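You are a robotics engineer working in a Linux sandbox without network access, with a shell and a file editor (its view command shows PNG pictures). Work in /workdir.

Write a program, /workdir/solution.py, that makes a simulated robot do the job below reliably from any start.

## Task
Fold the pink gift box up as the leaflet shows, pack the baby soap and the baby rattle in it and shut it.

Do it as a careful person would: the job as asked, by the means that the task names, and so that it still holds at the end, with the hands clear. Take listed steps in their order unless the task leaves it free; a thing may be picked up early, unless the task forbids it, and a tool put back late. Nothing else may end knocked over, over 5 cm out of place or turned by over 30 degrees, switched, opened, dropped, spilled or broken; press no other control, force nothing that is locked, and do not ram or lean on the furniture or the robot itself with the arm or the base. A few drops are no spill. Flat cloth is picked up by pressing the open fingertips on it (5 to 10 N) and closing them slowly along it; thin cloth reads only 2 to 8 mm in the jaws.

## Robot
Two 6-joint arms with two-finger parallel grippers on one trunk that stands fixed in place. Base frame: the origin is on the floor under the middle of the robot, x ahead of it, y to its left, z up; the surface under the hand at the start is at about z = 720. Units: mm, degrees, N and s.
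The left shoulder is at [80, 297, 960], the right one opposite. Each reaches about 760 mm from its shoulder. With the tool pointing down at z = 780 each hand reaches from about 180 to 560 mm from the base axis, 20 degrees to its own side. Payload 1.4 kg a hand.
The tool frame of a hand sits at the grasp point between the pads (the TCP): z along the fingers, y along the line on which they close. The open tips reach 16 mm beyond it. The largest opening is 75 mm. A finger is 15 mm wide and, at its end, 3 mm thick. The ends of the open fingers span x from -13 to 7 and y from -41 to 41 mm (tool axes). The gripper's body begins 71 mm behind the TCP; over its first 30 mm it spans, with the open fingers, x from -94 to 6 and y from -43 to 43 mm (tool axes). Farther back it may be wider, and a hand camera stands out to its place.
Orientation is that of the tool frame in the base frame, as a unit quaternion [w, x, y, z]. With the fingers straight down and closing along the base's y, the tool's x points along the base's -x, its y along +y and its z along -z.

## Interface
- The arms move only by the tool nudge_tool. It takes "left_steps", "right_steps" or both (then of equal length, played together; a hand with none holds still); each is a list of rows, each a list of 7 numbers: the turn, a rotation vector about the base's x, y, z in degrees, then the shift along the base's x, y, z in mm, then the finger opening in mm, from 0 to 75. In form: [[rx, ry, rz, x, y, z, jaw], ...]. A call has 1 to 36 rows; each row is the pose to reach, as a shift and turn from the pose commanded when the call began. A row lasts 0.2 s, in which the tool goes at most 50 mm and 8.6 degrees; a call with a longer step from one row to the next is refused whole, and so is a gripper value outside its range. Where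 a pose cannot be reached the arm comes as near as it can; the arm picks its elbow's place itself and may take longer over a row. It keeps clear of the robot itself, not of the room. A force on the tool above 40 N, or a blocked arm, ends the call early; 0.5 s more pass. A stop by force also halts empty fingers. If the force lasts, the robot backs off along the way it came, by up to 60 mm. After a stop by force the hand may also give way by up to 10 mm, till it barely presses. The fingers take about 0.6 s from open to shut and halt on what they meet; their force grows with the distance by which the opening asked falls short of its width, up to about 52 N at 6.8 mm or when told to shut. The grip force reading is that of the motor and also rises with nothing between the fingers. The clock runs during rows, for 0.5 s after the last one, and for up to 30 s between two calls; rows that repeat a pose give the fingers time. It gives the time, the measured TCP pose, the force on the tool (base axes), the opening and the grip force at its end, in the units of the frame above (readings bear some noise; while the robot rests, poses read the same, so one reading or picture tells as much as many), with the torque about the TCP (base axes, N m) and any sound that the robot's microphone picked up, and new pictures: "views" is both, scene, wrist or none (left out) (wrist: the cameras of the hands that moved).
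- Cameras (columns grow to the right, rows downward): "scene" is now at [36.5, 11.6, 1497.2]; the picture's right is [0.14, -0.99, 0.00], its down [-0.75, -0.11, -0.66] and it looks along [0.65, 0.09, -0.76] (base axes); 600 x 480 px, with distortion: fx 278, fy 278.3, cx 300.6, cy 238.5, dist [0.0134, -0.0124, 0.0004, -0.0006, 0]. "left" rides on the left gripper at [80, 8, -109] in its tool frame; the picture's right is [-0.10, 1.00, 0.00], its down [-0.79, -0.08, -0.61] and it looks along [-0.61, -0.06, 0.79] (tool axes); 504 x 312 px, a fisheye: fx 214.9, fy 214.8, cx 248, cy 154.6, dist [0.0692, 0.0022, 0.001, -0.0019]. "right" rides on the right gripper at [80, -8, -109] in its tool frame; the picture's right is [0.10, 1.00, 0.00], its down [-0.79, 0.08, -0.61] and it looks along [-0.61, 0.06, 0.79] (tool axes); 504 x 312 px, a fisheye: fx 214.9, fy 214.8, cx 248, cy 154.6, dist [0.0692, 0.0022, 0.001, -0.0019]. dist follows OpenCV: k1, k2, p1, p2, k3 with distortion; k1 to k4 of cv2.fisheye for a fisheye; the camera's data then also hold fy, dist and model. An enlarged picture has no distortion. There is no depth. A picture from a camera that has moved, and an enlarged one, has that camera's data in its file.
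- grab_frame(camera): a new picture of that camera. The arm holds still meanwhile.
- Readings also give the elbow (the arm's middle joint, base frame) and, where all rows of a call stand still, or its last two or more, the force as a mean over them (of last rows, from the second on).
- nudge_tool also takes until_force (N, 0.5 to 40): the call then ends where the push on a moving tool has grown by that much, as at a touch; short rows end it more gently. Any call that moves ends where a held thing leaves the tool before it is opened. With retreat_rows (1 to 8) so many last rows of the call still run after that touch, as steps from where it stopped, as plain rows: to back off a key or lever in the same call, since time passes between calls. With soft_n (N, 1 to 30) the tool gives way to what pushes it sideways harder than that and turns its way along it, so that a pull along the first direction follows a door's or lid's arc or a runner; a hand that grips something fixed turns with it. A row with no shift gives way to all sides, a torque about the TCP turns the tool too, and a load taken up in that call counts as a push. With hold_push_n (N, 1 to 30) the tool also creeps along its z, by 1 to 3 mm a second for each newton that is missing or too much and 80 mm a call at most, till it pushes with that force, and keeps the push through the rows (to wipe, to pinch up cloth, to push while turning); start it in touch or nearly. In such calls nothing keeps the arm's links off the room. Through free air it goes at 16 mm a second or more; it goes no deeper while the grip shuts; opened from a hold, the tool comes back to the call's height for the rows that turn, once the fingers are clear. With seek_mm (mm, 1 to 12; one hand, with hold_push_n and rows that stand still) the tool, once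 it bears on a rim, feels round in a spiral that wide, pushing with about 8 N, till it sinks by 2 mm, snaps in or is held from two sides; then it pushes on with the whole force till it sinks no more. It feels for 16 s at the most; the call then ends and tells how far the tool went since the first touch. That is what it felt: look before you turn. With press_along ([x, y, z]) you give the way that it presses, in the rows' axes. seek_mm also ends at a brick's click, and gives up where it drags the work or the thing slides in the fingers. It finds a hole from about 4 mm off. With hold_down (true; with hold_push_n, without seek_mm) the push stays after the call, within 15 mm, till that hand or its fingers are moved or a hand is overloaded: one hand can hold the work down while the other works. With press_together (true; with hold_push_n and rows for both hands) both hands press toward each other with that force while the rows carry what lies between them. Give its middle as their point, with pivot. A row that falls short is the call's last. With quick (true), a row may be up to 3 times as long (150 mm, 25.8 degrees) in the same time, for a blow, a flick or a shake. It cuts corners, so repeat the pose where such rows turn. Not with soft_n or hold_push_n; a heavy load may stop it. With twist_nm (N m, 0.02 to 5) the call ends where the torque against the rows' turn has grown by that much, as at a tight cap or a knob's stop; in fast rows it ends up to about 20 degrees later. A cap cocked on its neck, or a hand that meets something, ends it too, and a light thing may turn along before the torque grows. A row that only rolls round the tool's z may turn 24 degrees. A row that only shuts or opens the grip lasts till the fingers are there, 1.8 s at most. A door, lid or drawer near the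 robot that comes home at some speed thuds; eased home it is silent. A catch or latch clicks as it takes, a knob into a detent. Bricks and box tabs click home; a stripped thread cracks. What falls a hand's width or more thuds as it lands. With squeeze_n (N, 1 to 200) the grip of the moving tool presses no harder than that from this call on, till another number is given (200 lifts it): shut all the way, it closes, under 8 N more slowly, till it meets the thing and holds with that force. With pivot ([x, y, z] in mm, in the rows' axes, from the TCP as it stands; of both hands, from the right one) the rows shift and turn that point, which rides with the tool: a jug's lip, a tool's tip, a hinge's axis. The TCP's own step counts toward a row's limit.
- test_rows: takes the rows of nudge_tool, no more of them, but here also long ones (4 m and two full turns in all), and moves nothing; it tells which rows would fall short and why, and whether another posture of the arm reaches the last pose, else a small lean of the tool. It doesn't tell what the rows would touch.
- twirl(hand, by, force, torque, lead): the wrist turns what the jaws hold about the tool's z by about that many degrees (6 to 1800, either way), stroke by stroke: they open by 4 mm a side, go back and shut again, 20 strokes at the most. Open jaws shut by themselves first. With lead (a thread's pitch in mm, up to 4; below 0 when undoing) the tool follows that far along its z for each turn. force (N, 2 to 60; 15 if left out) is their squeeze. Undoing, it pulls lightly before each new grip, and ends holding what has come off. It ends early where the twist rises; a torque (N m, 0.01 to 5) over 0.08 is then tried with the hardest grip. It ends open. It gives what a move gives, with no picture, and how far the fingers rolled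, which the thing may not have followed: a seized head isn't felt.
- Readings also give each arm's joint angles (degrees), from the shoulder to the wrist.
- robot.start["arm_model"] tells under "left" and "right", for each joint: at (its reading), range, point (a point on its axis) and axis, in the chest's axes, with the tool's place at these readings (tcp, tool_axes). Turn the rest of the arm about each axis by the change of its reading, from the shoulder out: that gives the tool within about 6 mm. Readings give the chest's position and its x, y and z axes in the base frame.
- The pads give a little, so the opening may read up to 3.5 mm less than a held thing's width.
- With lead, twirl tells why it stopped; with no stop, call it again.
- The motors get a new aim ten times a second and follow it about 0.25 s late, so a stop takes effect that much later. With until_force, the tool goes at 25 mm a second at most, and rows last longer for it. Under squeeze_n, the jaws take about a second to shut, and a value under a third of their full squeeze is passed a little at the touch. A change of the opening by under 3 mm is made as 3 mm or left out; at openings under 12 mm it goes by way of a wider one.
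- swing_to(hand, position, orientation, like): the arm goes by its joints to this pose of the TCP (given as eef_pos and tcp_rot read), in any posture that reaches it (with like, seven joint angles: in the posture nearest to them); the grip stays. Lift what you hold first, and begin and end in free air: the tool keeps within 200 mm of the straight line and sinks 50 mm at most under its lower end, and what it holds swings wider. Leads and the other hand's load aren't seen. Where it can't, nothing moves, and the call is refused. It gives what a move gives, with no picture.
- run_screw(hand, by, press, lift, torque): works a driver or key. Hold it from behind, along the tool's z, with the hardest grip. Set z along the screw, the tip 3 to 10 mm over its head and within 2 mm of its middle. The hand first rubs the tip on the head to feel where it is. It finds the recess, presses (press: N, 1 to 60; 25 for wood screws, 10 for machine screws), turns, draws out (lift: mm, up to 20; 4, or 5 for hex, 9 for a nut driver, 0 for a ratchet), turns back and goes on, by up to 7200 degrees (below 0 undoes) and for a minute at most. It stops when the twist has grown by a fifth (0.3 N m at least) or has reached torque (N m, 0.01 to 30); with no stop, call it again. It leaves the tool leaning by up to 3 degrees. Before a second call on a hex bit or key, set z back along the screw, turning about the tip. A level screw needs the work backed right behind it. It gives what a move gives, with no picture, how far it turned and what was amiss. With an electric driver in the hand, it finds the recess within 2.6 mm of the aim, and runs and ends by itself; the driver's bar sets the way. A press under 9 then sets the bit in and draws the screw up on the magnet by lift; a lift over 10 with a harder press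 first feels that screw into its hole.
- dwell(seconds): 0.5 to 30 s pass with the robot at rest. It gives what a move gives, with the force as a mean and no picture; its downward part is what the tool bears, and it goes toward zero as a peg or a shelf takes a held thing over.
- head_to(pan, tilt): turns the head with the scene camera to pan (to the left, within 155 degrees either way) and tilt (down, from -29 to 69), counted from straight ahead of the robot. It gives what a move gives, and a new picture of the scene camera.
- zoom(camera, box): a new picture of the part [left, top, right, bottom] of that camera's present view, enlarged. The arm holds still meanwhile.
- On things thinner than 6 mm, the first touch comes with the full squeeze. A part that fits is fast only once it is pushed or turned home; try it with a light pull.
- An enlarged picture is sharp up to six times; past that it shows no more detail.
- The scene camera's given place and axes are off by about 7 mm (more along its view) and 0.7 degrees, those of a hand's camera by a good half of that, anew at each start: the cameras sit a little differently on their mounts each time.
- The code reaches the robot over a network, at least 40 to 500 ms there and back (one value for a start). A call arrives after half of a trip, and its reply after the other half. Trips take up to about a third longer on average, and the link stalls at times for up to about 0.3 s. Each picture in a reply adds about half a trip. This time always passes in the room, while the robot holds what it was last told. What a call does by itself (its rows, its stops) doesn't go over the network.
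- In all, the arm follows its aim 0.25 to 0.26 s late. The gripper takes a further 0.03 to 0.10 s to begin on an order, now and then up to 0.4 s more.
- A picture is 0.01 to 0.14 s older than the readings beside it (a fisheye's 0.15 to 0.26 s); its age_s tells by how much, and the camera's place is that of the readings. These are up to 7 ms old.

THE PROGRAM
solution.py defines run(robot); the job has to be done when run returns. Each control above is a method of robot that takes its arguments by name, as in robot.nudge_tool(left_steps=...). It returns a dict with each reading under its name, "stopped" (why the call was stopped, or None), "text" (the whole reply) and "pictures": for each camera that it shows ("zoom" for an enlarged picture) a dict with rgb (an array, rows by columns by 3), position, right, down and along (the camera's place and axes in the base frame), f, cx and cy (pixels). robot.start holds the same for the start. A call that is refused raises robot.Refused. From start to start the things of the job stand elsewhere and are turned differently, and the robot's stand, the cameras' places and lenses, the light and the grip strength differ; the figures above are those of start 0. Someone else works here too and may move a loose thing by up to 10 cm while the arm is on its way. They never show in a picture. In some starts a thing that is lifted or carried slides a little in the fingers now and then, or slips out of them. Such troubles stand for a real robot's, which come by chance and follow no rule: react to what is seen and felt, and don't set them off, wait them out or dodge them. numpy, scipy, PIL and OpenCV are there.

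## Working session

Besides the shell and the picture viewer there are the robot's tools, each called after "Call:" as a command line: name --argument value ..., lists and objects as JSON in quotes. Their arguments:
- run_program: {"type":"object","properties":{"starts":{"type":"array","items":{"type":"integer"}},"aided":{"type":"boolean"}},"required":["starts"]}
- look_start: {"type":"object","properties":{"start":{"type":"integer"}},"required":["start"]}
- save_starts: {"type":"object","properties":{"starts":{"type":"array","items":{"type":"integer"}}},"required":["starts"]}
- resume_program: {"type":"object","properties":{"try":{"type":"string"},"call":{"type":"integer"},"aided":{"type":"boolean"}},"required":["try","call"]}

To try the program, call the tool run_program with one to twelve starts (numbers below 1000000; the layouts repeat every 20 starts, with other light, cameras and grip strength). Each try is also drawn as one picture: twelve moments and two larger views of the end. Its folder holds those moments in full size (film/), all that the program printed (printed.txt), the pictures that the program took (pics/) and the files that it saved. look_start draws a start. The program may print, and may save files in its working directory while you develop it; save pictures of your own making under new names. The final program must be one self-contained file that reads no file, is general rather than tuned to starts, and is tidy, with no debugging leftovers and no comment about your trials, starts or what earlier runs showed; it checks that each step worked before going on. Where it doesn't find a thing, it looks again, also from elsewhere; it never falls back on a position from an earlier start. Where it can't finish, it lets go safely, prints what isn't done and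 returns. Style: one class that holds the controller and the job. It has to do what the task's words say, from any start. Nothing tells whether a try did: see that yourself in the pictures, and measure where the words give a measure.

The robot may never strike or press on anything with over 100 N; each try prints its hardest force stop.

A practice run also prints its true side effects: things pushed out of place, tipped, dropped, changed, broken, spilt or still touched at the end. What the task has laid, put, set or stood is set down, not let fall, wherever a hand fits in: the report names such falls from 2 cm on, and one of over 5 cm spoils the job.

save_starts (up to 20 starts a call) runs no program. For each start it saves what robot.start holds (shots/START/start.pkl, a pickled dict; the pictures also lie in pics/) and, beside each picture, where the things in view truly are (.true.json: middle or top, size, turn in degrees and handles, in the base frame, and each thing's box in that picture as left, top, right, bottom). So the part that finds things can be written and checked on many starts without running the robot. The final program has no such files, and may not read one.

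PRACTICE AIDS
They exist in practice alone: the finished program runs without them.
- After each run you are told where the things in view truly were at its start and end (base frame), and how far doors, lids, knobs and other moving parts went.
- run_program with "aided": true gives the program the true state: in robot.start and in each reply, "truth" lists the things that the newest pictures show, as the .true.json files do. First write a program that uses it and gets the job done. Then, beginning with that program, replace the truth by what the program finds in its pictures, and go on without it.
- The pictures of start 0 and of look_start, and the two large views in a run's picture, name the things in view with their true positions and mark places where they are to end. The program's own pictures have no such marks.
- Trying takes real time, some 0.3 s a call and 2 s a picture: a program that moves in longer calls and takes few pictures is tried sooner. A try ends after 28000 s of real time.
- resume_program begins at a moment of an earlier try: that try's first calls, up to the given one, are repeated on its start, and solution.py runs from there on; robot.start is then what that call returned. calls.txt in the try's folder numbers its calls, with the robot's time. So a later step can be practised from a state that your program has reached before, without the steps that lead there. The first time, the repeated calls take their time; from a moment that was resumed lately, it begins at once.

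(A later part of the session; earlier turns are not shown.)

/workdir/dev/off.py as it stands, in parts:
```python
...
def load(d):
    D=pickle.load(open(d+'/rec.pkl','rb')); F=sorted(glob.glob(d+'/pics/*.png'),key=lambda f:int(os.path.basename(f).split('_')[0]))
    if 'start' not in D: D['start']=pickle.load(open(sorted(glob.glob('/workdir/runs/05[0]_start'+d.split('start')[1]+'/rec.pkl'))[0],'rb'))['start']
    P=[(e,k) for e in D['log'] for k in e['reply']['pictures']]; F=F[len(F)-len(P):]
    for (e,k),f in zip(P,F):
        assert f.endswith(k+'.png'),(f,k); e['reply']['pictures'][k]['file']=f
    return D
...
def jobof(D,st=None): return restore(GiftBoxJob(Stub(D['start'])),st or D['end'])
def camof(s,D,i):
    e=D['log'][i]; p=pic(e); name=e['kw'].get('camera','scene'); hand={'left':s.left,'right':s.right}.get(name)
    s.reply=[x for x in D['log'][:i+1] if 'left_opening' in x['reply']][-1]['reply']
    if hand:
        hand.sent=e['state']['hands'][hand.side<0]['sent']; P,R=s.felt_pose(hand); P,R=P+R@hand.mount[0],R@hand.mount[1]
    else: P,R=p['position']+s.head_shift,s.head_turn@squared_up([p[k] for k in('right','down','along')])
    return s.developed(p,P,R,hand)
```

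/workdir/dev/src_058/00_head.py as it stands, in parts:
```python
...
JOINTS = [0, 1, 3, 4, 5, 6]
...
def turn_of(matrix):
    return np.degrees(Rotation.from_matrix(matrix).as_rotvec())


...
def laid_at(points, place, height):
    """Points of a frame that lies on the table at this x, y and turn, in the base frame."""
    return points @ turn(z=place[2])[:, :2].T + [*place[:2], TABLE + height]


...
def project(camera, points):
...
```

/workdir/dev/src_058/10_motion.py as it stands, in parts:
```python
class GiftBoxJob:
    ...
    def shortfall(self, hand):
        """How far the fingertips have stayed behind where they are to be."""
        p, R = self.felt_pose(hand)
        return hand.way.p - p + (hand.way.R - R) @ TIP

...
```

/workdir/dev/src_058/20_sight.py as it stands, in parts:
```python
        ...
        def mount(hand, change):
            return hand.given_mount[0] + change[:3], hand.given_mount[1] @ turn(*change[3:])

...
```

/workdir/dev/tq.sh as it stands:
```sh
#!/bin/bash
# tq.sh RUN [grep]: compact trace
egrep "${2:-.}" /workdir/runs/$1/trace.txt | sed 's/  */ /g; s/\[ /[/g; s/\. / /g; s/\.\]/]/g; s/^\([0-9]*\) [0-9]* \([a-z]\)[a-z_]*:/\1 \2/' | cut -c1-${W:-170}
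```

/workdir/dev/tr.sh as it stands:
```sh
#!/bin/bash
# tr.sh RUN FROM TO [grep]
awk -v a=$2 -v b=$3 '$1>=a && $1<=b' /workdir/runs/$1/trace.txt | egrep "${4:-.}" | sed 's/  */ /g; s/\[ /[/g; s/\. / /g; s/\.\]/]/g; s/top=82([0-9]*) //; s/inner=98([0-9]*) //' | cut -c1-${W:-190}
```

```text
truly, at the end (base frame, mm): pink gift box middle [365.0, 31.0, 721.0], turned -155.0 degrees; baby soap middle [399.0, 397.0, 729.0], turned -91.0 degrees; pink gift box inside top [365.0, 30.0, 723.0], turned -155.0 degrees; baby rattle middle [603.0, -325.0, 729.0], turned 7.0 degrees; pink gift box right lid wing middle [352.0, -179.0, 721.0], turned to 0.0 degrees (shut 90.0, open 0.0); pink gift box inner wall middle [299.0, 169.0, 721.0], turned to -0.0 degrees (shut 90.0, open 0.0); pink gift box lid flap middle [479.0, -208.0, 721.0], turned to 0.0 degrees (shut 90.0, open 0.0); pink gift box wall top middle [312.0, 143.0, 721.0], turned to -0.0 degrees (shut 90.0, open 0.0); pink gift box left front ear middle [427.0, 164.0, 721.0], turned to -0.0 degrees (shut 90.0, open 0.0); pink gift box front wall middle [325.0, 116.0, 721.0], turned to -0.0 degrees (shut 90.0, open 0.0); pink gift box right back ear middle [303.0, -101.0, 721.0], turned to 0.0 degrees (shut 90.0, open 0.0); pink gift box lid middle [443.0, -132.0, 721.0], turned to -0.0 degrees (shut 90.0, open 0.0); screwdriver middle [680.0, -419.0, 731.0], turned 84.0 degrees; cabinet top panel middle [334.0, -765.0, 740.0], turned -94.0 degrees; pink gift box right front ear middle [223.0, 66.0, 721.0], turned to -0.0 degrees (shut 90.0, open 0.0); pink gift box back wall middle [405.0, -53.0, 721.0], turned to -0.0 degrees (shut 90.0, open 0.0)
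truly, parts that move: pink gift box right lid wing turns from 90 (shut) to 0 (open) degrees: 0 at the start, 0 to 0 on the way, 0 at the end; pink gift box lid turns from 90 (shut) to 0 (open) degrees: -0 at the start, -0 to -0 on the way, -0 at the end; pink gift box right back ear turns from 90 (shut) to 0 (open) degrees: 0 at the start, 0 to 0 on the way, 0 at the end; pink gift box back wall turns from 90 (shut) to 0 (open) degrees: -0 at the start, -0 to -0 on the way, -0 at the end; pink gift box lid flap turns from 90 (shut) to 0 (open) degrees: 0 at the start, 0 to 0 on the way, 0 at the end; pink gift box right side turns from 90 (shut) to 0 (open) degrees: -0 at the start, -0 to -0 on the way, -0 at the end; pink gift box left lid wing turns from 90 (shut) to 0 (open) degrees: 0 at the start, 0 to 0 on the way, 0 at the end; pink gift box left back ear turns from 90 (shut) to 0 (open) degrees: 0 at the start, 0 to 0 on the way, 0 at the end
Trouble in the step "make room": the baby soap is still in the way
   at call 75
Trouble in the step "make room": the baby soap is still in the way
   at call 131
Trouble in the step "make room": the right hand cannot reach [ 608. -292.  811.]
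   at call 163
Trouble in the step "make room": the baby rattle is still in the way
   at call 203
Trouble in the step "make room": the right hand cannot reach [ 606. -291.  811.]
   at call 235
Not done: make room; lay out the blank; fold up the sides; fold in the ears; lock the front wall; fold the wings and the flap; raise the back wall; pack the things; shut the lid

start 36: the program ran to its end; ended at 1340 s after 730 calls; force stops 3, the hardest at 40 N; side effects: none; picture: runs/059_start36/film.png
truly, at the start (base frame, mm): pink gift box middle [306.0, 33.0, 721.0], turned 162.0 degrees; baby soap middle [462.0, 365.0, 729.0], turned -127.0 degrees; pink gift box inside top [305.0, 31.0, 723.0], turned 162.0 degrees; baby rattle middle [489.0, -197.0, 729.0], turned 134.0 degrees; pink gift box inner wall middle [354.0, 177.0, 721.0], turned to -0.0 degrees (shut 90.0, open 0.0); pink gift box wall top middle [345.0, 150.0, 721.0], turned to -0.0 degrees (shut 90.0, open 0.0); pink gift box front wall middle [335.0, 121.0, 721.0], turned to -0.0 degrees (shut 90.0, open 0.0); pink gift box left front ear middle [442.0, 85.0, 721.0], turned to -0.0 degrees (shut 90.0, open 0.0); pink gift box right front ear middle [228.0, 156.0, 721.0], turned to -0.0 degrees (shut 90.0, open 0.0); pink gift box left side middle [413.0, -3.0, 721.0], turned to -0.0 degrees (shut 90.0, open 0.0); pink gift box right side middle [198.0, 68.0, 721.0], turned to -0.0 degrees (shut 90.0, open 0.0); pink gift box back wall middle [276.0, -56.0, 721.0], turned to -0.0 degrees (shut 90.0, open 0.0); pink gift box left back ear middle [384.0, -91.0, 721.0], turned to 0.0 degrees (shut 90.0, open 0.0); pink gift box right back ear middle [169.0, -19.0, 721.0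], turned to 0.0 degrees (shut 90.0, open 0.0); pink gift box lid flap middle [222.0, -218.0, 721.0], turned to 0.0 degrees (shut 90.0, open 0.0); cabinet top panel middle [284.0, -715.0, 740.0], turned -94.0 degrees
truly, at the end (base frame, mm): pink gift box middle [382.0, 42.0, 722.0], turned -177.0 degrees; baby soap middle [462.0, 365.0, 729.0], turned -127.0 degrees; pink gift box inside top [382.0, 40.0, 723.0], turned -177.0 degrees; baby rattle middle [400.0, -390.0, 729.0], turned 87.0 degrees; pink gift box lid flap middle [395.0, -222.0, 722.0], turned to 0.1 degrees (shut 90.0, open 0.0); pink gift box inner wall middle [375.0, 194.0, 728.0], turned to 7.5 degrees (shut 90.0, open 0.0); pink gift box wall top middle [376.0, 165.0, 722.0], turned to 3.9 degrees (shut 90.0, open 0.0); pink gift box right lid wing middle [290.0, -147.0, 722.0], turned to 0.1 degrees (shut 90.0, open 0.0); cabinet top panel middle [284.0, -715.0, 740.0], turned -94.0 degrees; screwdriver middle [630.0, -369.0, 731.0], turned 84.0 degrees; pink gift box lid middle [391.0, -139.0, 722.0], turned to 0.0 degrees (shut 90.0, open 0.0); pink gift box front wall middle [378.0, 135.0, 722.0], turned to 0.4 degrees (shut 90.0, open 0.0); pink gift box right front ear middle [323.0, 103.0, 747.0], turned to 88.2 degrees (shut 90.0, open 0.0); pink gift box left front ear middle [437.0, 108.0, 749.0], turned to 89.5 degrees (shut 90.0, open 0.0); pink gift box left lid wing middle [493.0, -137.0, 722.0], turned to 0.8 degrees (shut 90.0, open 0.0); pink gift box right side middle [297.0, 38.0, 748.0], turned to 91.9 degrees (shut 90.0, open 0.0)
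truly, parts that move: pink gift box inner wall turns from 90 (shut) to 0 (open) degrees: -0 at the start, -0 to 27.8 on the way, 7.5 at the end; pink gift box wall top turns from 90 (shut) to 0 (open) degrees: -0 at the start, -0.1 to 19.7 on the way, 3.9 at the end; pink gift box front wall turns from 90 (shut) to 0 (open) degrees: -0 at the start, -0 to 1.1 on the way, 0.4 at the end; pink gift box left front ear turns from 90 (shut) to 0 (open) degrees: -0 at the start, -78.8 to 163.8 on the way, 89.5 at the end; pink gift box right front ear turns from 90 (shut) to 0 (open) degrees: -0 at the start, -70.6 to 167.3 on the way, 88.2 at the end; pink gift box left side turns from 90 (shut) to 0 (open) degrees: -0 at the start, -0 to 162.3 on the way, 88.6 at the end; pink gift box right side turns from 90 (shut) to 0 (open) degrees: -0 at the start, -0 to 158.5 on the way, 91.9 at the end; pink gift box back wall turns from 90 (shut) to 0 (open) degrees: -0 at the start, -1.3 to 1.2 on the way, -0 at the end
it at 40 N (the readings are from after the stop); the commanded pose is now the measured one
   at call 400
NOTE 472 857.1 stopped in row 17 (left hand): the arm was blocked (hand on something outside); the comman ['stopped in row 17 (left hand): the arm was blocked (hand on something outside); the commanded pose is now the measured one']
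NOTE 473 859.2 stopped in row 4 (left hand): the arm was blocked (hand on something outside); the command ['stopped in row 4 (left hand): the arm was blocked (hand on something outside); the commanded pose is now the measured one']
NOTE 486 883.5 stopped in row 20 (left hand): the arm was blocked (hand on something outside); the comman ['stopped in row 20 (left hand): the arm was blocked (hand on something outside); the commanded pose is now the measured one']
NOTE 487 885.8 stopped in row 5 (left hand): the arm was blocked (hand on something outside); the command ['stopped in row 5 (left hand): the arm was blocked (hand on something outside); the commanded pose is now the measured one']
NOTE 500 911.3 stopped in row 23 (left hand): the arm was blocked (hand on something outside); the comman ['stopped in row 23 (left hand): the arm was blocked (hand on something outside); the commanded pose is now the measured one']
NOTE 501 913.7 stopped in row 5 (left hand): the arm was blocked (hand on something outside); the command ['stopped in row 5 (left hand): the arm was blocked (hand on something outside); the commanded pose is now the measured one']
NOTE 515 946.5 stopped in row 24 (left hand): the arm was blocked (hand on something outside); the comman ['stopped in row 24 (left hand): the arm was blocked (hand on something outside); the commanded pose is now the measured one']
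NOTE 516 948.8 stopped in row 4 (left hand): the arm was blocked (hand on something outside); the command ['stopped in row 4 (left hand): the arm was blocked (hand on something outside); the commanded pose is now the measured one']
Trouble in the step "lock the front wall": no hand can reach the box
   at call 702
Trouble in the step "lock the front wall": no hand can reach the box
   at call 708
Trouble in the step "lock the front wall": no hand can reach the box
   at call 714
Trouble in the step "lock the front wall": no hand can reach the box
   at call 720
Trouble in the step "lock the front wall": no hand can reach the box
   at call 726
Not done: lock the front wall; fold the wings and the flap; raise the back wall; pack the things; shut the lid

start 38: the program ran to its end; ended at 1477 s after 840 calls; force stops 1, the hardest at 40 N; side effects: none; picture: runs/059_start38/film.png
truly, at the start (base frame, mm): pink gift box middle [348.0, -11.0, 721.0], turned 142.0 degrees; baby soap middle [473.0, 218.0, 729.0], turned -17.0 degrees; pink gift box inside top [347.0, -12.0, 723.0], turned 142.0 degrees; baby rattle middle [481.0, -349.0, 729.0], turned -93.0 degrees; pink gift box right side middle [259.0, 59.0, 721.0], turned to -0.0 degrees (shut 90.0, open 0.0); pink gift box back wall middle [291.0, -84.0, 721.0], turned to -0.0 degrees (shut 90.0, open 0.0); pink gift box lid middle [237.0, -154.0, 721.0], turned to -0.0 degrees (shut 90.0, open 0.0); pink gift box left back ear middle [380.0, -153.0, 721.0], turned to 0.0 degrees (shut 90.0, open 0.0); pink gift box left lid wing middle [315.0, -219.0, 721.0], turned to 0.0 degrees (shut 90.0, open 0.0); pink gift box right front ear middle [316.0, 132.0, 721.0], turned to -0.0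 degrees (shut 90.0, open 0.0); pink gift box right back ear middle [202.0, -14.0, 721.0], turned to 0.0 degrees (shut 90.0, open 0.0); pink gift box lid flap middle [186.0, -220.0, 721.0], turned to 0.0 degrees (shut 90.0, open 0.0); pink gift box left side middle [437.0, -80.0, 721.0], turned to -0.0 degrees (shut 90.0, open 0.0); pink gift box front wall middle [405.0, 63.0, 721.0], turned to -0.0 degrees (shut 90.0, open 0.0); pink gift box right lid wing middle [155.0, -94.0, 721.0], turned to 0.0 degrees (shut 90.0, open 0.0); pink gift box wall top middle [424.0, 86.0, 721.0], turned to -0.0 degrees (shut 90.0, open 0.0)
truly, at the end (base frame, mm): pink gift box middle [377.0, 29.0, 722.0], turned 180.0 degrees; baby soap middle [408.0, 392.0, 729.0], turned 90.0 degrees; pink gift box inside top [377.0, 27.0, 723.0], turned 180.0 degrees; baby rattle middle [481.0, -349.0, 729.0], turned -93.0 degrees; screwdriver middle [580.0, -519.0, 731.0], turned 84.0 degrees; left teal door pivot pin middle [554.0, 497.0, 733.0], slid to -0.0 (shut 0.0, open 8.0); pink gift box lid flap middle [376.0, -89.0, 889.0], turned to -24.2 degrees (shut 90.0, open 0.0); left pink door handle screw middle [590.0, 562.0, 806.0], turned to -0.0 degrees (shut 0.0, open 720.0); left pink door pivot pin middle [597.0, 527.0, 785.0], slid to -0.0 (shut 0.0, open 8.0); screwdriver middle [618.0, 401.0, 733.0], turned 42.0 degrees; pink gift box wall top middle [377.0, 92.0, 775.0], turned to 85.8 degrees (shut 90.0, open 0.0); pink gift box lid middle [376.0, -83.0, 808.0], turned to 64.5 degrees (shut 90.0, open 0.0); pink gift box right front ear middle [320.0, 93.0, 748.0], turned to 89.6 degrees (shut 90.0, open 0.0); pink gift box front wall middle [377.0, 96.0, 748.0], turned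 to 89.5 degrees (shut 90.0, open 0.0); pink gift box right lid wing middle [295.0, -62.0, 810.0], turned to 90.1 degrees (shut 90.0, open 0.0); pink gift box inner wall middle [377.0, 89.0, 749.0], turned to 93.4 degrees (shut 90.0, open 0.0)
truly, parts that move: pink gift box right side turns from 90 (shut) to 0 (open) degrees: -0 at the start, -0 to 158 on the way, 89.1 at the end; pink gift box back wall turns from 90 (shut) to 0 (open) degrees: -0 at the start, -1.1 to 53.9 on the way, 27.5 at the end; pink gift box lid turns from 90 (shut) to 0 (open) degrees: -0 at the start, -0.1 to 108.6 on the way, 64.5 at the end; pink gift box left back ear turns from 90 (shut) to 0 (open) degrees: 0 at the start, -45.4 to 172 on the way, 102.6 at the end; pink gift box left lid wing turns from 90 (shut) to 0 (open) degrees: 0 at the start, 0 to 158.3 on the way, 93.2 at the end; pink gift box right front ear turns from 90 (shut) to 0 (open) degrees: -0 at the start, -69.1 to 171.5 on the way, 89.6 at the end; pink gift box right back ear turns from 90 (shut) to 0 (open) degrees: 0 at the start, -69 to 171.4 on the way, 102.9 at the end; pink gift box lid flap turns from 90 (shut) to 0 (open) degrees: 0 at the start, -71.5 to 108 on the way, -24.2 at the end
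NOTE 217 321.4 stopped in row 10 (left hand): the held thing left the tool; the commanded pose is now the ['stopped in row 10 (left hand): the held thing left the tool; the commanded pose is now the measured one']
NOTE 323 527.5 stopped in row 20 (left hand): the arm was blocked (hand on something outside); the comman ['stopped in row 20 (left hand): the arm was blocked (hand on something outside); the commanded pose is now the measured one']
NOTE 498 830.4 stopped in row 2 (left hand): the held thing left the tool; the commanded pose is now the  ['stopped in row 2 (left hand): the held thing left the tool; the commanded pose is now the measured one']
NOTE 500 833.0 stopped in row 2 (left hand): the held thing left the tool; the commanded pose is now the  ['stopped in row 2 (left hand): the held thing left the tool; the commanded pose is now the measured one']
NOTE 514 864.1  ['heard: click, click']
NOTE 515 866.6 stopped in row 8 (right hand): the force on the tool passed its limit at 40 N (the reading ['stopped in row 8 (right hand): the force on the tool passed its limit at 40 N (the readings are from after the stop); the commanded pose is now the me']
Trouble in the step "lock the front wall": stopped in row 8 (right hand): the force on the tool passed its limit at 40 N (the readings are from after the stop); the commanded pose is now the measured one
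   at call 515
NOTE 553 945.7  ['heard: click, click']
NOTE 559 961.9  ['heard: thud']
Trouble in the step "raise the back wall": the back wall has not come up
   at call 728
Trouble in the step "raise the back wall": the back wall has not come up
   at call 755
Trouble in the step "raise the back wall": the back wall has not come up
   at call 782
Trouble in the step "raise the back wall": the back wall has not come up
   at call 809
Trouble in the step "raise the back wall": the back wall has not come up
   at call 836
Not done: raise the back wall; pack the things; shut the lid
```

```bash
cd /workdir
W=175 dev/tr.sh 059_start20 514 530; echo; W=175 dev/tr.sh 059_start20 560 574
```

```text
514 853 roll_over:1151 l [-40 -143 59][-39 -89 113] j75 g0 F[5 0 1] [375 43 180] 
515 858 roll_over:1154 l [-34 -67 37][-34 -14 92] j75 g0 F[1 -7 -4] [375 43 180] eFR=90.3 front=90.5 eFL=90.3 
516 860 roll_over:1156 l [-35 -66 39][-35 -26 60] j44 g1 F[5 -6 4] [376 43 179] inner=25.3 top=60.9 
517 863 roll_over:1158 l [-36 -67 25][-36 -32 25] j33 g2 F[5 -4 6] [376 43 179] inner=43.1 top=97.1 
518 864 roll_over:1159 l [-35 -66 24][-35 -36 24] j29 g5 F[2 -2 7] [376 43 179] inner=47.8 top=97.7 
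520 867 roll_over:1160 l [-36 -67 24][-36 -44 24] j22 g4 F[0 -2 9] [376 43 179] inner=59.3 
521 868 roll_over:1161 l [-37 -67 24][-37 -44 24] j22 g5 F[-4 2 -1] [376 43 179] 
522 870 roll_over:1162 l [-36 -66 24][-36 -46 24] j19 g38 F[-4 1 0] [376 43 179] eFR=89.6 inner=69.6 top=91.2 front=89.9 eFL=89.6 
523 872 roll_over:1163 l [-36 -67 24][-36 -50 25] j16 g44 F[-3 1 20] [376 43 179] inner=82.8 top=83.1 front=89 
524 876 press_tabs:1177 r [-2 71 96][3 73 96] j4 g0 F[0 -2 -2] [376 43 179] inner=86.1 top=80.8 
525 879 press_tabs:1178 r [65 26 109][69 43 95] j21 g0 F[-4 -2 -2] [376 43 179] inner=88.5 top=79.2 
526 881 press_tabs:1179 r [51 -44 26][55 -27 12] j21 g0 F[2 3 2] [376 43 179] inner=90.3 top=78.1 
527 885 press_tabs:1180 r [49 -52 15][52 -36 1] j20 g0 F[2 16 33] [376 43 179] inner=96 top=74.3 front=89.9 
528 886 press_tabs:1181 l [-37 -68 24][-37 -55 24] j12 g47 F[1 -2 1] [376 44 179] inner=103.4 top=70 
528 TROUBLE RuntimeError('stopped in row 6 (right hand): the force on the tool passed its limit at 42 N (the readings are from after the stop); the commanded pose is now the m
529 888 let_go:1644 l [-38 -76 22][-37 -49 23] j26 g0 F[-4 2 -1] [376 44 179] inner=108.5 
530 890 let_go:1646 l [-35 -78 59][-35 -50 60] j26 g0 F[1 0 -3] [376 44 179] 

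560 953 press_tabs:1180 r [46 -61 17][49 -45 3] j20 g0 F[1 11 29] [375 48 177] 
561 955 press_tabs:1181 l [-37 -70 17][-37 -60 17] j8 g44 F[1 -1 0] [375 48 177] 
562 957 press_tabs:1182 l [-34 -79 19][-33 -54 19] j24 g0 F[-2 1 -2] [375 49 177] inner=109.3 top=69.4 
563 958 press_tabs:1183 l [-39 -78 74][-38 -52 74] j24 g0 F[1 0 -2] [375 49 177] 
564 961 press_tabs:1184 l [-11 -98 37][-12 -79 73] j39 g0 F[5 0 1] [375 49 177] 
565 962 press_tabs:1186 r [46 -63 18][49 -46 3] j22 g0 F[3 12 29] [375 49 177] top=70.3 
566 966 press_tabs:1187 l [-11 -69 14][-11 -50 52] j41 g10 F[1 -9 20] [375 49 177] inner=99.4 top=81 click, click
567 968 press_tabs:1188 r [46 -64 15][48 -51 4] j16 g0 F[2 14 22] [375 49 177] inner=89.3 top=91.2 front=89.5 
568 969 press_tabs:1189 l [-11 -69 12][-10 -50 51] j42 g14 F[-1 -12 29] [375 49 177] 
569 972 press_tabs:1193 l [-16 -78 18][-16 -56 63] j49 g0 F[0 1 -2] r [45 -64 15][47 -51 4] j16 g0 F[3 10 27] [375 49 177] 
570 973 press_tabs:1196 l [-17 -113 71][-17 -95 107] j39 g0 F[0 1 -3] [375 49 177] 
571 978 press_tabs:1197 r [61 20 113][64 37 99] j21 g0 F[-3 -3 -2] [371 -12 -167] 13 inner=95.9 top=83.3 sR=90.2 back=-0.9 
572 982 fold_front:1568 r [65 427 202][65 503 202] j75 g0 F[1 0 -3] [374 20 -175] inner=97.8 top=81.3 flap=0.9 sR=88.7 eBR=84.3 back=0.3 eBL=82.9 thud
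573 985 fold_front:1569 l [94 -408 204][91 -332 206] j75 g0 F[-4 -1 1] [374 20 -175] 
```

```bash
cd /workdir && W=175 dev/tr.sh 059_start23 484 500; echo; W=175 dev/tr.sh 059_start32 560 570
```

```text
484 820 press_tabs:1180 r [52 -60 11][55 -45 -2] j19 g0 F[2 13 30] [381 41 179] inner=109.1 
485 822 press_tabs:1181 l [-38 -67 23][-38 -57 23] j9 g41 F[3 0 1] [381 41 179] 
486 824 press_tabs:1182 l [-37 -76 24][-37 -51 24] j24 g0 F[1 0 -1] [381 41 179] inner=108.3 top=71.9 
487 826 press_tabs:1183 l [-37 -76 71][-37 -51 71] j24 g0 F[0 0 -2] [381 41 179] 
488 828 press_tabs:1184 l [-12 -98 34][-13 -79 70] j39 g0 F[3 1 2] [381 41 179] 
489 834 press_tabs:1186 r [51 -61 12][54 -45 -2] j20 g0 F[2 11 31] [381 42 179] inner=109.3 top=70.8 
490 838 press_tabs:1187 l [-10 -66 16][-10 -48 54] j41 g11 F[2 -9 21] [381 42 179] inner=108 top=72 
491 840 press_tabs:1188 r [49 -63 16][52 -47 3] j19 g0 F[0 15 29] [381 42 179] inner=103.7 top=75.9 
492 842 press_tabs:1189 l [-10 -66 15][-10 -47 54] j42 g15 F[1 -9 28] [381 42 179] inner=99.6 top=79.5 
493 848 press_tabs:1192 l [-9 -65 15][-10 -47 53] j41 g30 F[1 -11 30] [381 42 179] inner=98.7 top=80.5 click, click
494 850 press_tabs:1193 l [-11 -69 1][-10 -44 49] j53 g1 F[0 0 1] r [49 -60 14][52 -45 2] j19 g0 F[1 4 7] [381 42 179] 
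494 TROUBLE RuntimeError('stopped in row 5 (left hand): the force on the tool passed its limit at 40 N (the readings are from after the stop); the commanded pose is now the me
495 851 let_go:1644 l [-12 -71 1][-12 -42 63] j67 g0 F[0 1 0] [381 42 178] inner=99.4 top=79.9 
496 853 let_go:1646 l [-11 -105 11][-10 -75 72] j67 g0 F[0 0 -2] [381 42 178] inner=100 top=79.3 
497 855 let_go:1647 l [-12 -107 89][-10 -76 150] j67 g0 F[1 1 -2] [381 42 178] 
498 857 let_go:1644 r [47 -65 18][50 -47 3] j23 g0 F[4 5 7] [382 45 178] inner=121.2 top=58.2 front=90.5 
499 859 let_go:1646 r [57 -37 38][62 -12 18] j32 g0 F[-1 -3 -3] [376 34 -175] 8 inner=114.6 front=89.9 lid=1.2 back=6.5 
500 861 let_go:1647 r [57 -40 118][61 -14 97] j33 g0 F[2 -1 -2] [376 46 -174] inner=66.1 eFR=87.9 top=52.7 front=52.2 eFL=88.3 lid=0 back=-0 eBL=87.3 

560 946 press_tabs:1182 l [-38 -76 21][-38 -51 21] j24 g0 F[-3 1 -2] [380 40 -179] inner=103.9 top=75.7 
561 948 press_tabs:1183 l [-39 -76 74][-39 -51 74] j24 g0 F[0 0 -2] [380 40 -179] 
562 950 press_tabs:1184 l [-11 -96 36][-12 -77 71] j39 g0 F[-1 0 1] [380 40 -179] inner=103.4 top=76.2 
563 951 press_tabs:1186 r [52 -59 14][55 -42 0] j21 g0 F[2 12 30] [381 40 -179] 
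564 955 press_tabs:1187 l [-11 -66 15][-11 -48 53] j41 g10 F[4 -9 20] [380 40 -180] inner=100 top=80.4 click, click
565 958 press_tabs:1188 r [48 -61 17][51 -46 3] j20 g0 F[-1 4 4] [380 41 180] 1 inner=86.1 top=94 back=-0.9 sL=89.8 
565 TROUBLE RuntimeError('stopped in row 8 (right hand): the force on the tool passed its limit at 40 N (the readings are from after the stop); the commanded pose is now the m
566 959 let_go:1644 l [-12 -69 2][-13 -44 51] j54 g0 F[3 -1 2] [380 42 180] inner=87.7 top=92.6 back=0 
567 961 let_go:1646 l [-12 -105 17][-12 -79 66] j55 g0 F[0 0 -3] [380 42 180] 
568 963 let_go:1647 l [-15 -106 92][-14 -80 141] j55 g0 F[1 1 -1] [380 42 -180] 
569 964 let_go:1644 r [46 -69 23][50 -47 4] j28 g0 F[2 5 5] [381 47 179] inner=120.2 top=59.3 front=90.5 eBL=87 
570 967 let_go:1646 r [55 -44 50][60 -17 26] j35 g0 F[-2 -3 -2] [376 50 -175] inner=66.2 top=53.4 front=73.1 eFL=88.6 eFR=88.7 
```

```bash
cd /workdir
W=150 dev/tq.sh 059_start35 'FIND|PLAN|TROUBLE' | awk 'NR<=8 || (NR>=29 && NR<=48)'; echo; W=150 dev/tr.sh 059_start22 68 84 | cut -c1-150; echo;  W=150 dev/tr.sh 059_start30 772 790
```

```text
41 FIND locate:1289 baby soap scene True [570 226 -155] err [0.9 -2 1 ] true [562 244 729 -156 0]
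42 PLAN baby soap (50, array([-0 , -20.3, 19.3]), array([7.9, -7.9, 89.8]), array([418.5, 391 , -90 ]), array([0., 0., 32]))
46 FIND pick_up:1372 baby soap left False [570 226 -155] err true [562 244 729 -156 0]
48 FIND locate:1289 baby soap scene True [569 225 -156] err [-0.1 -3 0 ] true [562 244 729 -156 0]
49 PLAN baby soap (50, array([-0 , -20.3, 19.3]), array([7.9, -7.9, 89.8]), array([418.5, 391 , -90 ]), array([0., 0., 32]))
53 FIND pick_up:1372 baby soap left False [569 225 -156] err true [562 244 729 -156 0]
55 FIND locate:1289 baby soap scene True [569 225 -156] err [-0.1 -3 0 ] true [562 244 729 -156 0]
56 PLAN baby soap (50, array([-0 , -20.3, 19.3]), array([7.9, -7.9, 89.8]), array([418.5, 391 , -90 ]), array([0., 0., 32]))
108 FIND locate:1289 baby soap scene True [570 226 -155] err [0.9 -2 1 ] true [562 244 729 -156 0]
109 PLAN baby soap (50, array([-0 , -20.3, 19.3]), array([7.9, -7.9, 89.8]), array([418.5, 391 , -90 ]), array([0., 0., 32]))
113 FIND pick_up:1372 baby soap left True [568 224 -156] err [-1.1 -4 0 ] true [562 244 729 -156 0]
131 TROUBLE RuntimeError('the baby soap is still in the way') ['make_room:1520']
136 FIND locate:1289 baby soap scene True [417.5 395 -90 ] err [1 -1.7 1 ] true [399 397 729 -91 0]
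137 FIND locate:1289 baby rattle scene True [596 -299 11] err [-3.7 -0.8 4 ] true [603 -325 729 7 0]
138 PLAN baby rattle (52, array([0 , 2.8, 19.3]), array([-7.9, -7.9, -89.8]), array([370., -391., 90]), array([0., 0., 32]))
142 FIND pick_up:1372 baby rattle right True [628 -307 8] err [28.3 -8.8 1 ] true [603 -325 729 7 0]
144 FIND locate:1289 baby rattle scene True [596 -299 11] err [-3.7 -0.8 4 ] true [603 -325 729 7 0]
145 PLAN baby rattle (52, array([0 , 2.8, 19.3]), array([-7.9, -7.9, -89.8]), array([370., -391., 90]), array([0., 0., 32]))
149 FIND pick_up:1372 baby rattle right False [596 -299 11] err true [603 -325 729 7 0]
151 FIND locate:1289 baby rattle scene True [596 -299 11] err [-3.7 -0.8 4 ] true [603 -325 729 7 0]
152 PLAN baby rattle (52, array([0 , 2.8, 19.3]), array([-7.9, -7.9, -89.8]), array([370., -391., 90]), array([0., 0., 32]))
156 FIND pick_up:1372 baby rattle right False [596 -299 11] err true [603 -325 729 7 0]
158 FIND locate:1289 baby rattle scene True [596 -299 11] err [-3.7 -0.8 4 ] true [603 -325 729 7 0]
159 PLAN baby rattle (52, array([0 , 2.8, 19.3]), array([-7.9, -7.9, -89.8]), array([370., -391., 90]), array([0., 0., 32]))
163 FIND pick_up:1372 baby rattle right True [614 -300 8] err [14.3 -1.8 1 ] true [603 -325 729 7 0]
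163 TROUBLE RuntimeError('the right hand cannot reach [608 -292 811]') ['make_room:1518', 'carry:1409', 'pick_up:1375', 'go:582', 'line:513', 'joints_
168 FIND locate:1289 baby soap scene True [417.5 395 -90 ] err [1 -1.7 1 ] true [399 397 729 -91 0]
169 FIND locate:1289 baby rattle scene True [596 -299 11] err [-3.7 -0.8 4 ] true [603 -325 729 7 0]

68 84 pick_up:1369 r [-230 142 131][-248 217 132] j75 g0 F[0 0 2] [329 20 140] 
69 86 pick_up:1370 r [-292 88 111][-308 163 111] j75 g0 F[3 4 -1] [329 20 140] 
71 FIND pick_up:1372 baby rattle right True [540 -298 -117] err [0.9 4.3 0 ] true [515 -290 729 -117 0]
72 89 pick_up:1375 r [-312 105 62][-321 145 63] j40 g0 F[3 4 1] [329 20 140] 
73 90 touch_down:1357 r [-314 105 26][-323 145 27] j40 g0 F[0 -1 2] [329 20 140] 
74 92 touch_down:1359 r [-317 102 9][-326 142 9] j40 g0 F[5 3 1] [329 20 140] 
75 93 touch_down:1360 r [-315 103 0][-325 143 0] j40 g0 F[-1 0 11] [329 20 140] 
76 94 pick_up:1379 r [-315 104 1][-324 144 1] j40 g0 F[0 0 -1] [329 20 140] 
77 97 pick_up:1380 r [-320 124 1][-320 125 1] j0 g33 F[0 0 -2] [329 20 140] 
78 99 pick_up:1381 r [-321 124 1][-321 125 1] j0 g34 F[-1 0 0] [329 20 140] 
78 TROUBLE RuntimeError('the baby rattle is not between the fingers') ['make_room:1518', 'carry:1409', 'pick_up:1382', 'check_grip:1391']
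79 100 let_go:1644 l [310 -308 206][261 -250 206] j75 g0 F[-1 0 -2] [329 20 140] 
80 102 let_go:1644 r [-318 117 1][-321 131 1] j14 g0 F[0 -1 -1] [329 20 140] 
81 104 let_go:1646 r [-310 122 35][-313 137 35] j14 g0 F[-3 -2 -1] [329 20 140] 
82 105 let_go:1647 r [-313 117 112][-316 132 112] j14 g0 F[0 1 -3] [329 20 140] 
83 106 let_go:1650 l [309 -308 205][260 -250 205] j75 g0 F[1 0 0] [329 20 140] 
84 109 let_go:1650 r [-230 335 206][-278 394 206] j75 g0 F[-4 -1 1] [329 20 140] 

772 FIND locate:1289 baby soap scene True [414.8 26.5 -179 ] err [-0.5 -2 0 ] true [415 46 732 -179 0]
773 FIND locate:1289 baby rattle scene True [367 -392 87] err [-2 0.5 -4 ] true [396 -392 729 91 0]
773 PLAN baby rattle (52, array([0 , 0 , 18.5]), array([-0., -0., -125]), array([336 , 10.3, 160.5]), array([0., 0., 186]))
774 1396 pick_up:1369 r [-9 402 186][37 463 186] j75 g0 F[5 -1 -1] [377 42 -180] 
775 1397 pick_up:1370 r [-12 402 186][35 461 186] j75 g0 F[5 -1 -1] [377 42 -180] 
777 FIND pick_up:1372 baby rattle right True [367 -392 89] err [-2 0.5 -2 ] true [396 -392 729 91 0]
778 1401 pick_up:1375 r [-5 398 62][41 459 62] j75 g0 F[-1 1 2] [377 42 -180] 
779 1402 touch_down:1357 r [-6 398 25][40 460 25] j75 g0 F[0 -1 2] [377 42 -180] 
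780 1404 touch_down:1359 r [-13 402 8][32 463 8] j75 g0 F[4 -2 2] [377 42 -180] 
781 1405 touch_down:1360 r [-15 404 1][30 465 1] j75 g0 F[-4 -1 14] [377 42 -180] 
782 1406 pick_up:1379 r [-11 402 2][34 463 2] j75 g0 F[-3 0 -2] [377 42 -180] 
783 1412 pick_up:1380 r [10 432 3][11 433 3] j0 g0 F[-4 1 -3] [377 42 -180] 
784 1413 pick_up:1381 r [11 433 3][12 434 3] j0 g0 F[-2 0 -3] [377 42 -180] 
784 TROUBLE RuntimeError('the baby rattle is not between the fingers') ['pack:1607', 'carry:1409', 'pick_up:1382', 'check_grip:1391']
785 1415 let_go:1644 l [87 -420 204][87 -344 204] j75 g0 F[-4 -1 0] [377 42 -180] 
786 1416 let_go:1644 r [8 426 3][17 439 3] j14 g0 F[-4 0 -2] [377 42 -180] 
787 1419 let_go:1646 r [7 428 41][16 440 41] j14 g0 F[0 0 -3] [377 42 -180] 
788 1421 let_go:1647 r [4 428 113][13 440 113] j14 g0 F[0 -1 -2] [377 42 -180] 
789 1422 let_go:1650 l [85 -419 200][85 -343 201] j75 g0 F[3 0 -2] [377 42 -180] 
790 1424 let_go:1650 r [87 419 204][90 495 205] j75 g0 F[-3 1 1] [377 42 -180] 
```

```bash
cd /workdir && python3 - <<'E'
import sys; sys.path.insert(0,'/workdir/dev')
from off import *
for run,rg in (('059_start22',range(66,90)),('059_start30',range(772,796))):
    L=pickle.load(open(f'runs/{run}/rec.pkl','rb'))['log']; last=None
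    for i in rg:
        t=L[i]['true'].get('rattle')
        if last is None or not np.array_equal(t,last): print(run,i+1,t)
        last=t
D=load('runs/059_start35'); L=D['log']; ims=[]
for i in (45,112,141,148):
    s=jobof(D,L[i]['state']); c=camof(s,D,i); im=np.ascontiguousarray(c.lens['rgb']).copy()
    for th in s.things:
        if th.place is not None: cv2.polylines(im,[np.round(project(c,laid_at(th.outline[:,1:3],th.place,th.rim))).astype(np.int32)],True,(255,0,0),1)
    ims.append(im)
print([(h.name,h.error.round(1),turn_of(h.given_mount[1].T@h.mount[1])) for h in s.hands],[len(v) for v in D['views']])
cv2.imwrite('dev/o.png',np.vstack([np.hstack(ims[:2]),np.hstack(ims[2:4])])[...,::-1])
E
```

```text
059_start22 67 [ 515. -290.  729. -117.    0.]
059_start22 73 [ 453. -260.  729. -119.    0.]
059_start22 74 [ 425. -247.  729. -120.    0.]
059_start30 773 [ 396. -392.  729.   91.    0.]
059_start30 778 [ 369. -434.  729.   93.    0.]
059_start30 779 [ 352. -458.  729.  103.    0.]
[('left', array([-0.1, -0.2,  1.1,  2.9,  0.3,  1.6, 17. , -2.9, -2.4, -0.3, -0.4,  0. ]), array([-0.34, -0.82,  2.29])), ('right', array([-0.1, -0.4, -0.2,  2.7, -0.1, -2.6,  9.5,  2.3, -5.1,  0.1, -0.1, -0. ]), array([-0.02,  0.06, -0.05]))] [4, 4]
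```

View /workdir/dev/o.png

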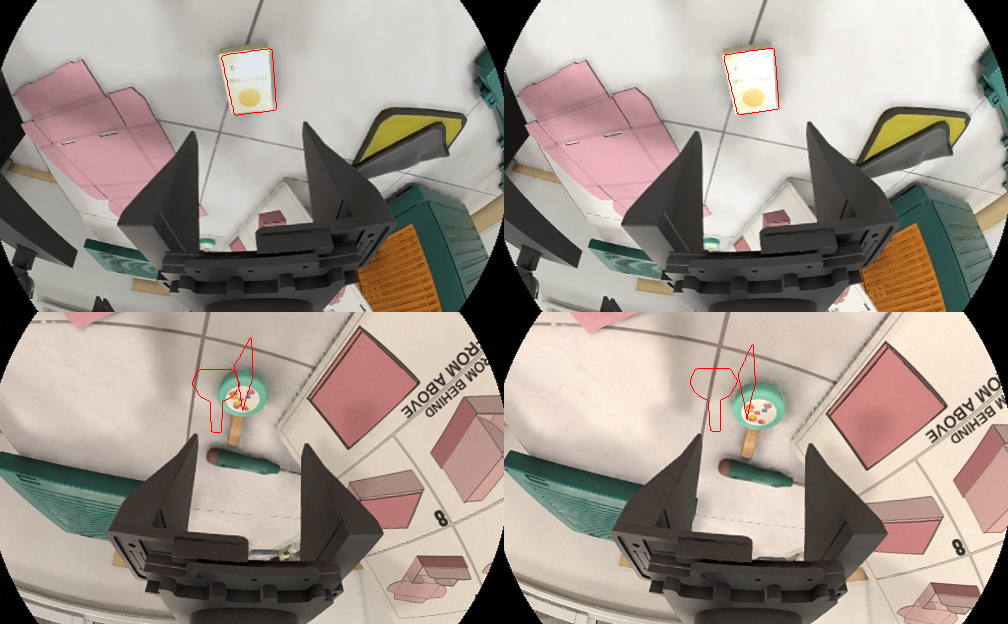

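```bash
cd /workdir && python3 - <<'E'
import sys; sys.path.insert(0,'/workdir/dev')
from off import *
D=load('runs/059_start35'); L=D['log']
for i in (138,139,140,141,146,147,148,160,161,162):
    e=L[i]; r=e['reply']
    if 'right_joint angles' in r:
        s=jobof(D,L[i+1]['state']); s.reply=r; h=s.right
        print(i+1,e['call'],r['time_s'],np.array(r['right_joint angles']),'sent',h.sent.round(1),r['right_eef_pos'],r['right_ft_force'],'short',s.shortfall(h).round(),h.adrift)
    else:
        p=list(r['pictures'].values())[0]; print(i+1,e['call'],p.get('age_s'),np.round(p['position']),r['text'][:100])
print(np.array(s.right.limits)); print(L[139]['reply']['text'][:400])
E
```

```text
139 nudge_tool 195.9 [  1.3  18.    0.  108.7  50.4  99.9  81.3] sent [  4.4  76.2  12.9  86.9 109.8  85.7] [398.9, -278.2, 867.5] [-1.9, -1.1, 1.0] short [210.  -2. -14.] False
140 nudge_tool 199.4 [  4.3  72.3   0.   18.8  79.  107.7  84.8] sent [  4.4  76.2  12.9  86.9 109.8  85.7] [615.0, -267.4, 853.1] [-4.7, 0.6, 0.2] short [-22. -10.  -2.] False
141 dwell 200.4 [  4.5  73.2   0.   18.1  78.2 109.1  85.2] sent [  4.4  76.2  12.9  86.9 109.8  85.7] [619.3, -269.6, 848.2] [-2.5, -0.2, 0.4] short [-27.  -8.   2.] False
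142 grab_frame 0.205 [ 580. -161.  921.] taken
147 nudge_tool 214.2 [  4.2  70.4   0.   22.6  79.1 107.7  84.7] sent [  4.4  76.2  12.9  86.9 109.8  85.7] [605.7, -269.1, 851.5] [-6.2, -0.5, 0.0] short [-11.  -7.  -1.] False
148 dwell 215.2 [  4.4  72.3   0.   19.9  76.2 109.   85.2] sent [  4.4  76.2  12.9  86.9 109.8  85.7] [623.6, -269.7, 849.7] [-5.7, -0.4, -0.4] short [-32.  -7.   2.] False
149 grab_frame 0.223 [ 584. -162.  924.] taken
161 nudge_tool 243.8 [  4.4  72.4   0.   18.   78.5 108.1  85.1] sent [  4.4  76.2  12.9  86.9 109.8  85.7] [619.9, -267.2, 855.9] [-4.3, -0.3, 0.1] short [-27. -10.  -6.] False
162 dwell 244.9 [  4.5  73.1   0.   18.8  78.5 109.3  85.3] sent [  4.4  76.2  12.9  86.9 109.8  85.7] [616.3, -269.7, 846.2] [-4.9, 0.1, -2.1] short [-23.  -7.   5.] False
163 grab_frame 0.216 [ 579. -161.  919.] taken
[[-147.  -87.    3.  -87.    3. -117.]
 [ 172.  117.  174.   87.  177.  117.]]
time_s: 199.4
left_eef_pos: [291.9, 432.1, 946.3]
left_tcp_rot: [0.028, 0.015, 0.999, 0.023]
left_ft_force: [0.7, 0.1, -0.9]
left_wrist_torque: [-0.04, -0.07, 0.03]
left_opening: 75.0
left_finger_force: 0.0
left_joint angles: [-24.8, 4.0, 0.0, 107.8, 64.1, 90.9, -26.6]
left_elbow: [95.1, 316.0, 1222.9]
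right_eef_pos: [615.0, -267.4, 853.1]
right_tcp_rot: [0.169, 0.646, 0.743, -0.049]
right_ft_forc
```

```bash
cd /workdir && python3 - <<'E'
import sys; sys.path.insert(0,'/workdir/dev')
from off import *
rows=[]
for run in sorted(glob.glob('runs/059_*')+glob.glob('runs/050_*')):
    D=pickle.load(open(run+'/rec.pkl','rb')); L=D['log']
    for i,e in enumerate(L[:-1]):
        if e['call']!='nudge_tool' or e['reply']['stopped']: continue
        for k,n in enumerate(('left','right')):
            if n+'_steps' not in e['kw']: continue
            h=L[i+1]['state']['hands'][k]; q=np.array(e['reply'][n+'_joint angles'])[JOINTS]
            if h['q'][2]<42: rows.append((run[5:],i+1,n[0],[w for w in e['where'] if w not in('go','play','send','work','wrapped','set_jaw','swing')][-1],h['q'][2],h['q'][3],abs(h['sent']-q).max(),h['way'].force.any()))
from collections import defaultdict
G=defaultdict(list)
for r in rows: G[r[0],r[2],r[3]].append(r)
for k,v in G.items(): print(k,len(v),'elbow min',round(min(r[4] for r in v)),'j4',round(max(r[5] for r in v)),'maxdev unloaded',round(max([r[6] for r in v if not r[7]],default=0),1))
E
```

```text
('050_start1', 'l', 'rise') 1 elbow min 42 j4 76 maxdev unloaded 65.6
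('050_start1', 'l', 'hover') 1 elbow min 42 j4 76 maxdev unloaded 1.5
('050_start1', 'r', 'hover') 1 elbow min 40 j4 75 maxdev unloaded 2.0
('050_start11', 'l', 'rise') 1 elbow min 38 j4 78 maxdev unloaded 65.6
('050_start11', 'l', 'hover') 1 elbow min 38 j4 78 maxdev unloaded 3.8
('050_start13', 'l', 'pick_up') 5 elbow min 18 j4 59 maxdev unloaded 14.9
('050_start13', 'l', 'touch_down') 2 elbow min 25 j4 52 maxdev unloaded 2.2
('050_start13', 'l', 'rise') 1 elbow min 33 j4 80 maxdev unloaded 69.8
('050_start13', 'l', 'hover') 3 elbow min 33 j4 80 maxdev unloaded 4.2
('050_start13', 'r', 'hover') 2 elbow min 27 j4 84 maxdev unloaded 2.7
('050_start13', 'r', 'fork_ear') 1 elbow min 42 j4 77 maxdev unloaded 10.7
('050_start13', 'r', 'rise') 2 elbow min 31 j4 82 maxdev unloaded 1.7
('050_start13', 'r', 'pinch_ear') 2 elbow min 31 j4 82 maxdev unloaded 33.6
('050_start13', 'r', 'pick_up') 5 elbow min 25 j4 60 maxdev unloaded 12.6
('050_start13', 'r', 'touch_down') 2 elbow min 29 j4 55 maxdev unloaded 1.4
('050_start14', 'r', 'hover') 1 elbow min 32 j4 81 maxdev unloaded 2.3
('050_start16', 'r', 'hover') 3 elbow min 22 j4 84 maxdev unloaded 2.3
('050_start16', 'r', 'fork_ear') 1 elbow min 36 j4 77 maxdev unloaded 11.0
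('050_start16', 'r', 'rise') 3 elbow min 23 j4 83 maxdev unloaded 3.1
('050_start16', 'r', 'reach_down') 2 elbow min 39 j4 70 maxdev unloaded 35.5
('050_start16', 'r', 'pinch_ear') 4 elbow min 23 j4 83 maxdev unloaded 33.5
('050_start17', 'r', 'hover') 1 elbow min 31 j4 80 maxdev unloaded 1.9
('059_start20', 'r', 'hover') 1 elbow min 37 j4 78 maxdev unloaded 1.8
('059_start22', 'l', 'rise') 1 elbow min 31 j4 84 maxdev unloaded 70.8
('059_start22', 'l', 'hover') 1 elbow min 31 j4 84 maxdev unloaded 1.2
('059_start22', 'l', 'land') 1 elbow min 41 j4 70 maxdev unloaded 0
('059_start26', 'l', 'rise') 1 elbow min 41 j4 75 maxdev unloaded 63.3
('059_start26', 'l', 'hover') 1 elbow min 41 j4 75 maxdev unloaded 1.9
('059_start28', 'r', 'hover') 1 elbow min 34 j4 79 maxdev unloaded 2.2
('059_start30', 'r', 'hover') 1 elbow min 41 j4 73 maxdev unloaded 2.0
('059_start32', 'r', 'hover') 1 elbow min 33 j4 79 maxdev unloaded 1.9
('059_start35', 'r', 'pick_up') 26 elbow min 14 j4 86 maxdev unloaded 95.8
('059_start35', 'r', 'let_go') 2 elbow min 17 j4 81 maxdev unloaded 3.3
('059_start36', 'r', 'hover') 3 elbow min 24 j4 83 maxdev unloaded 2.0
('059_start36', 'r', 'pinch_ear') 2 elbow min 40 j4 75 maxdev unloaded 10.3
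('059_start36', 'r', 'rise') 2 elbow min 40 j4 75 maxdev unloaded 1.9
('059_start38', 'l', 'rise') 1 elbow min 41 j4 78 maxdev unloaded 64.9
('059_start38', 'l', 'hover') 2 elbow min 40 j4 79 maxdev unloaded 2.3
('059_start38', 'r', 'hover') 1 elbow min 42 j4 75 maxdev unloaded 2.1
```

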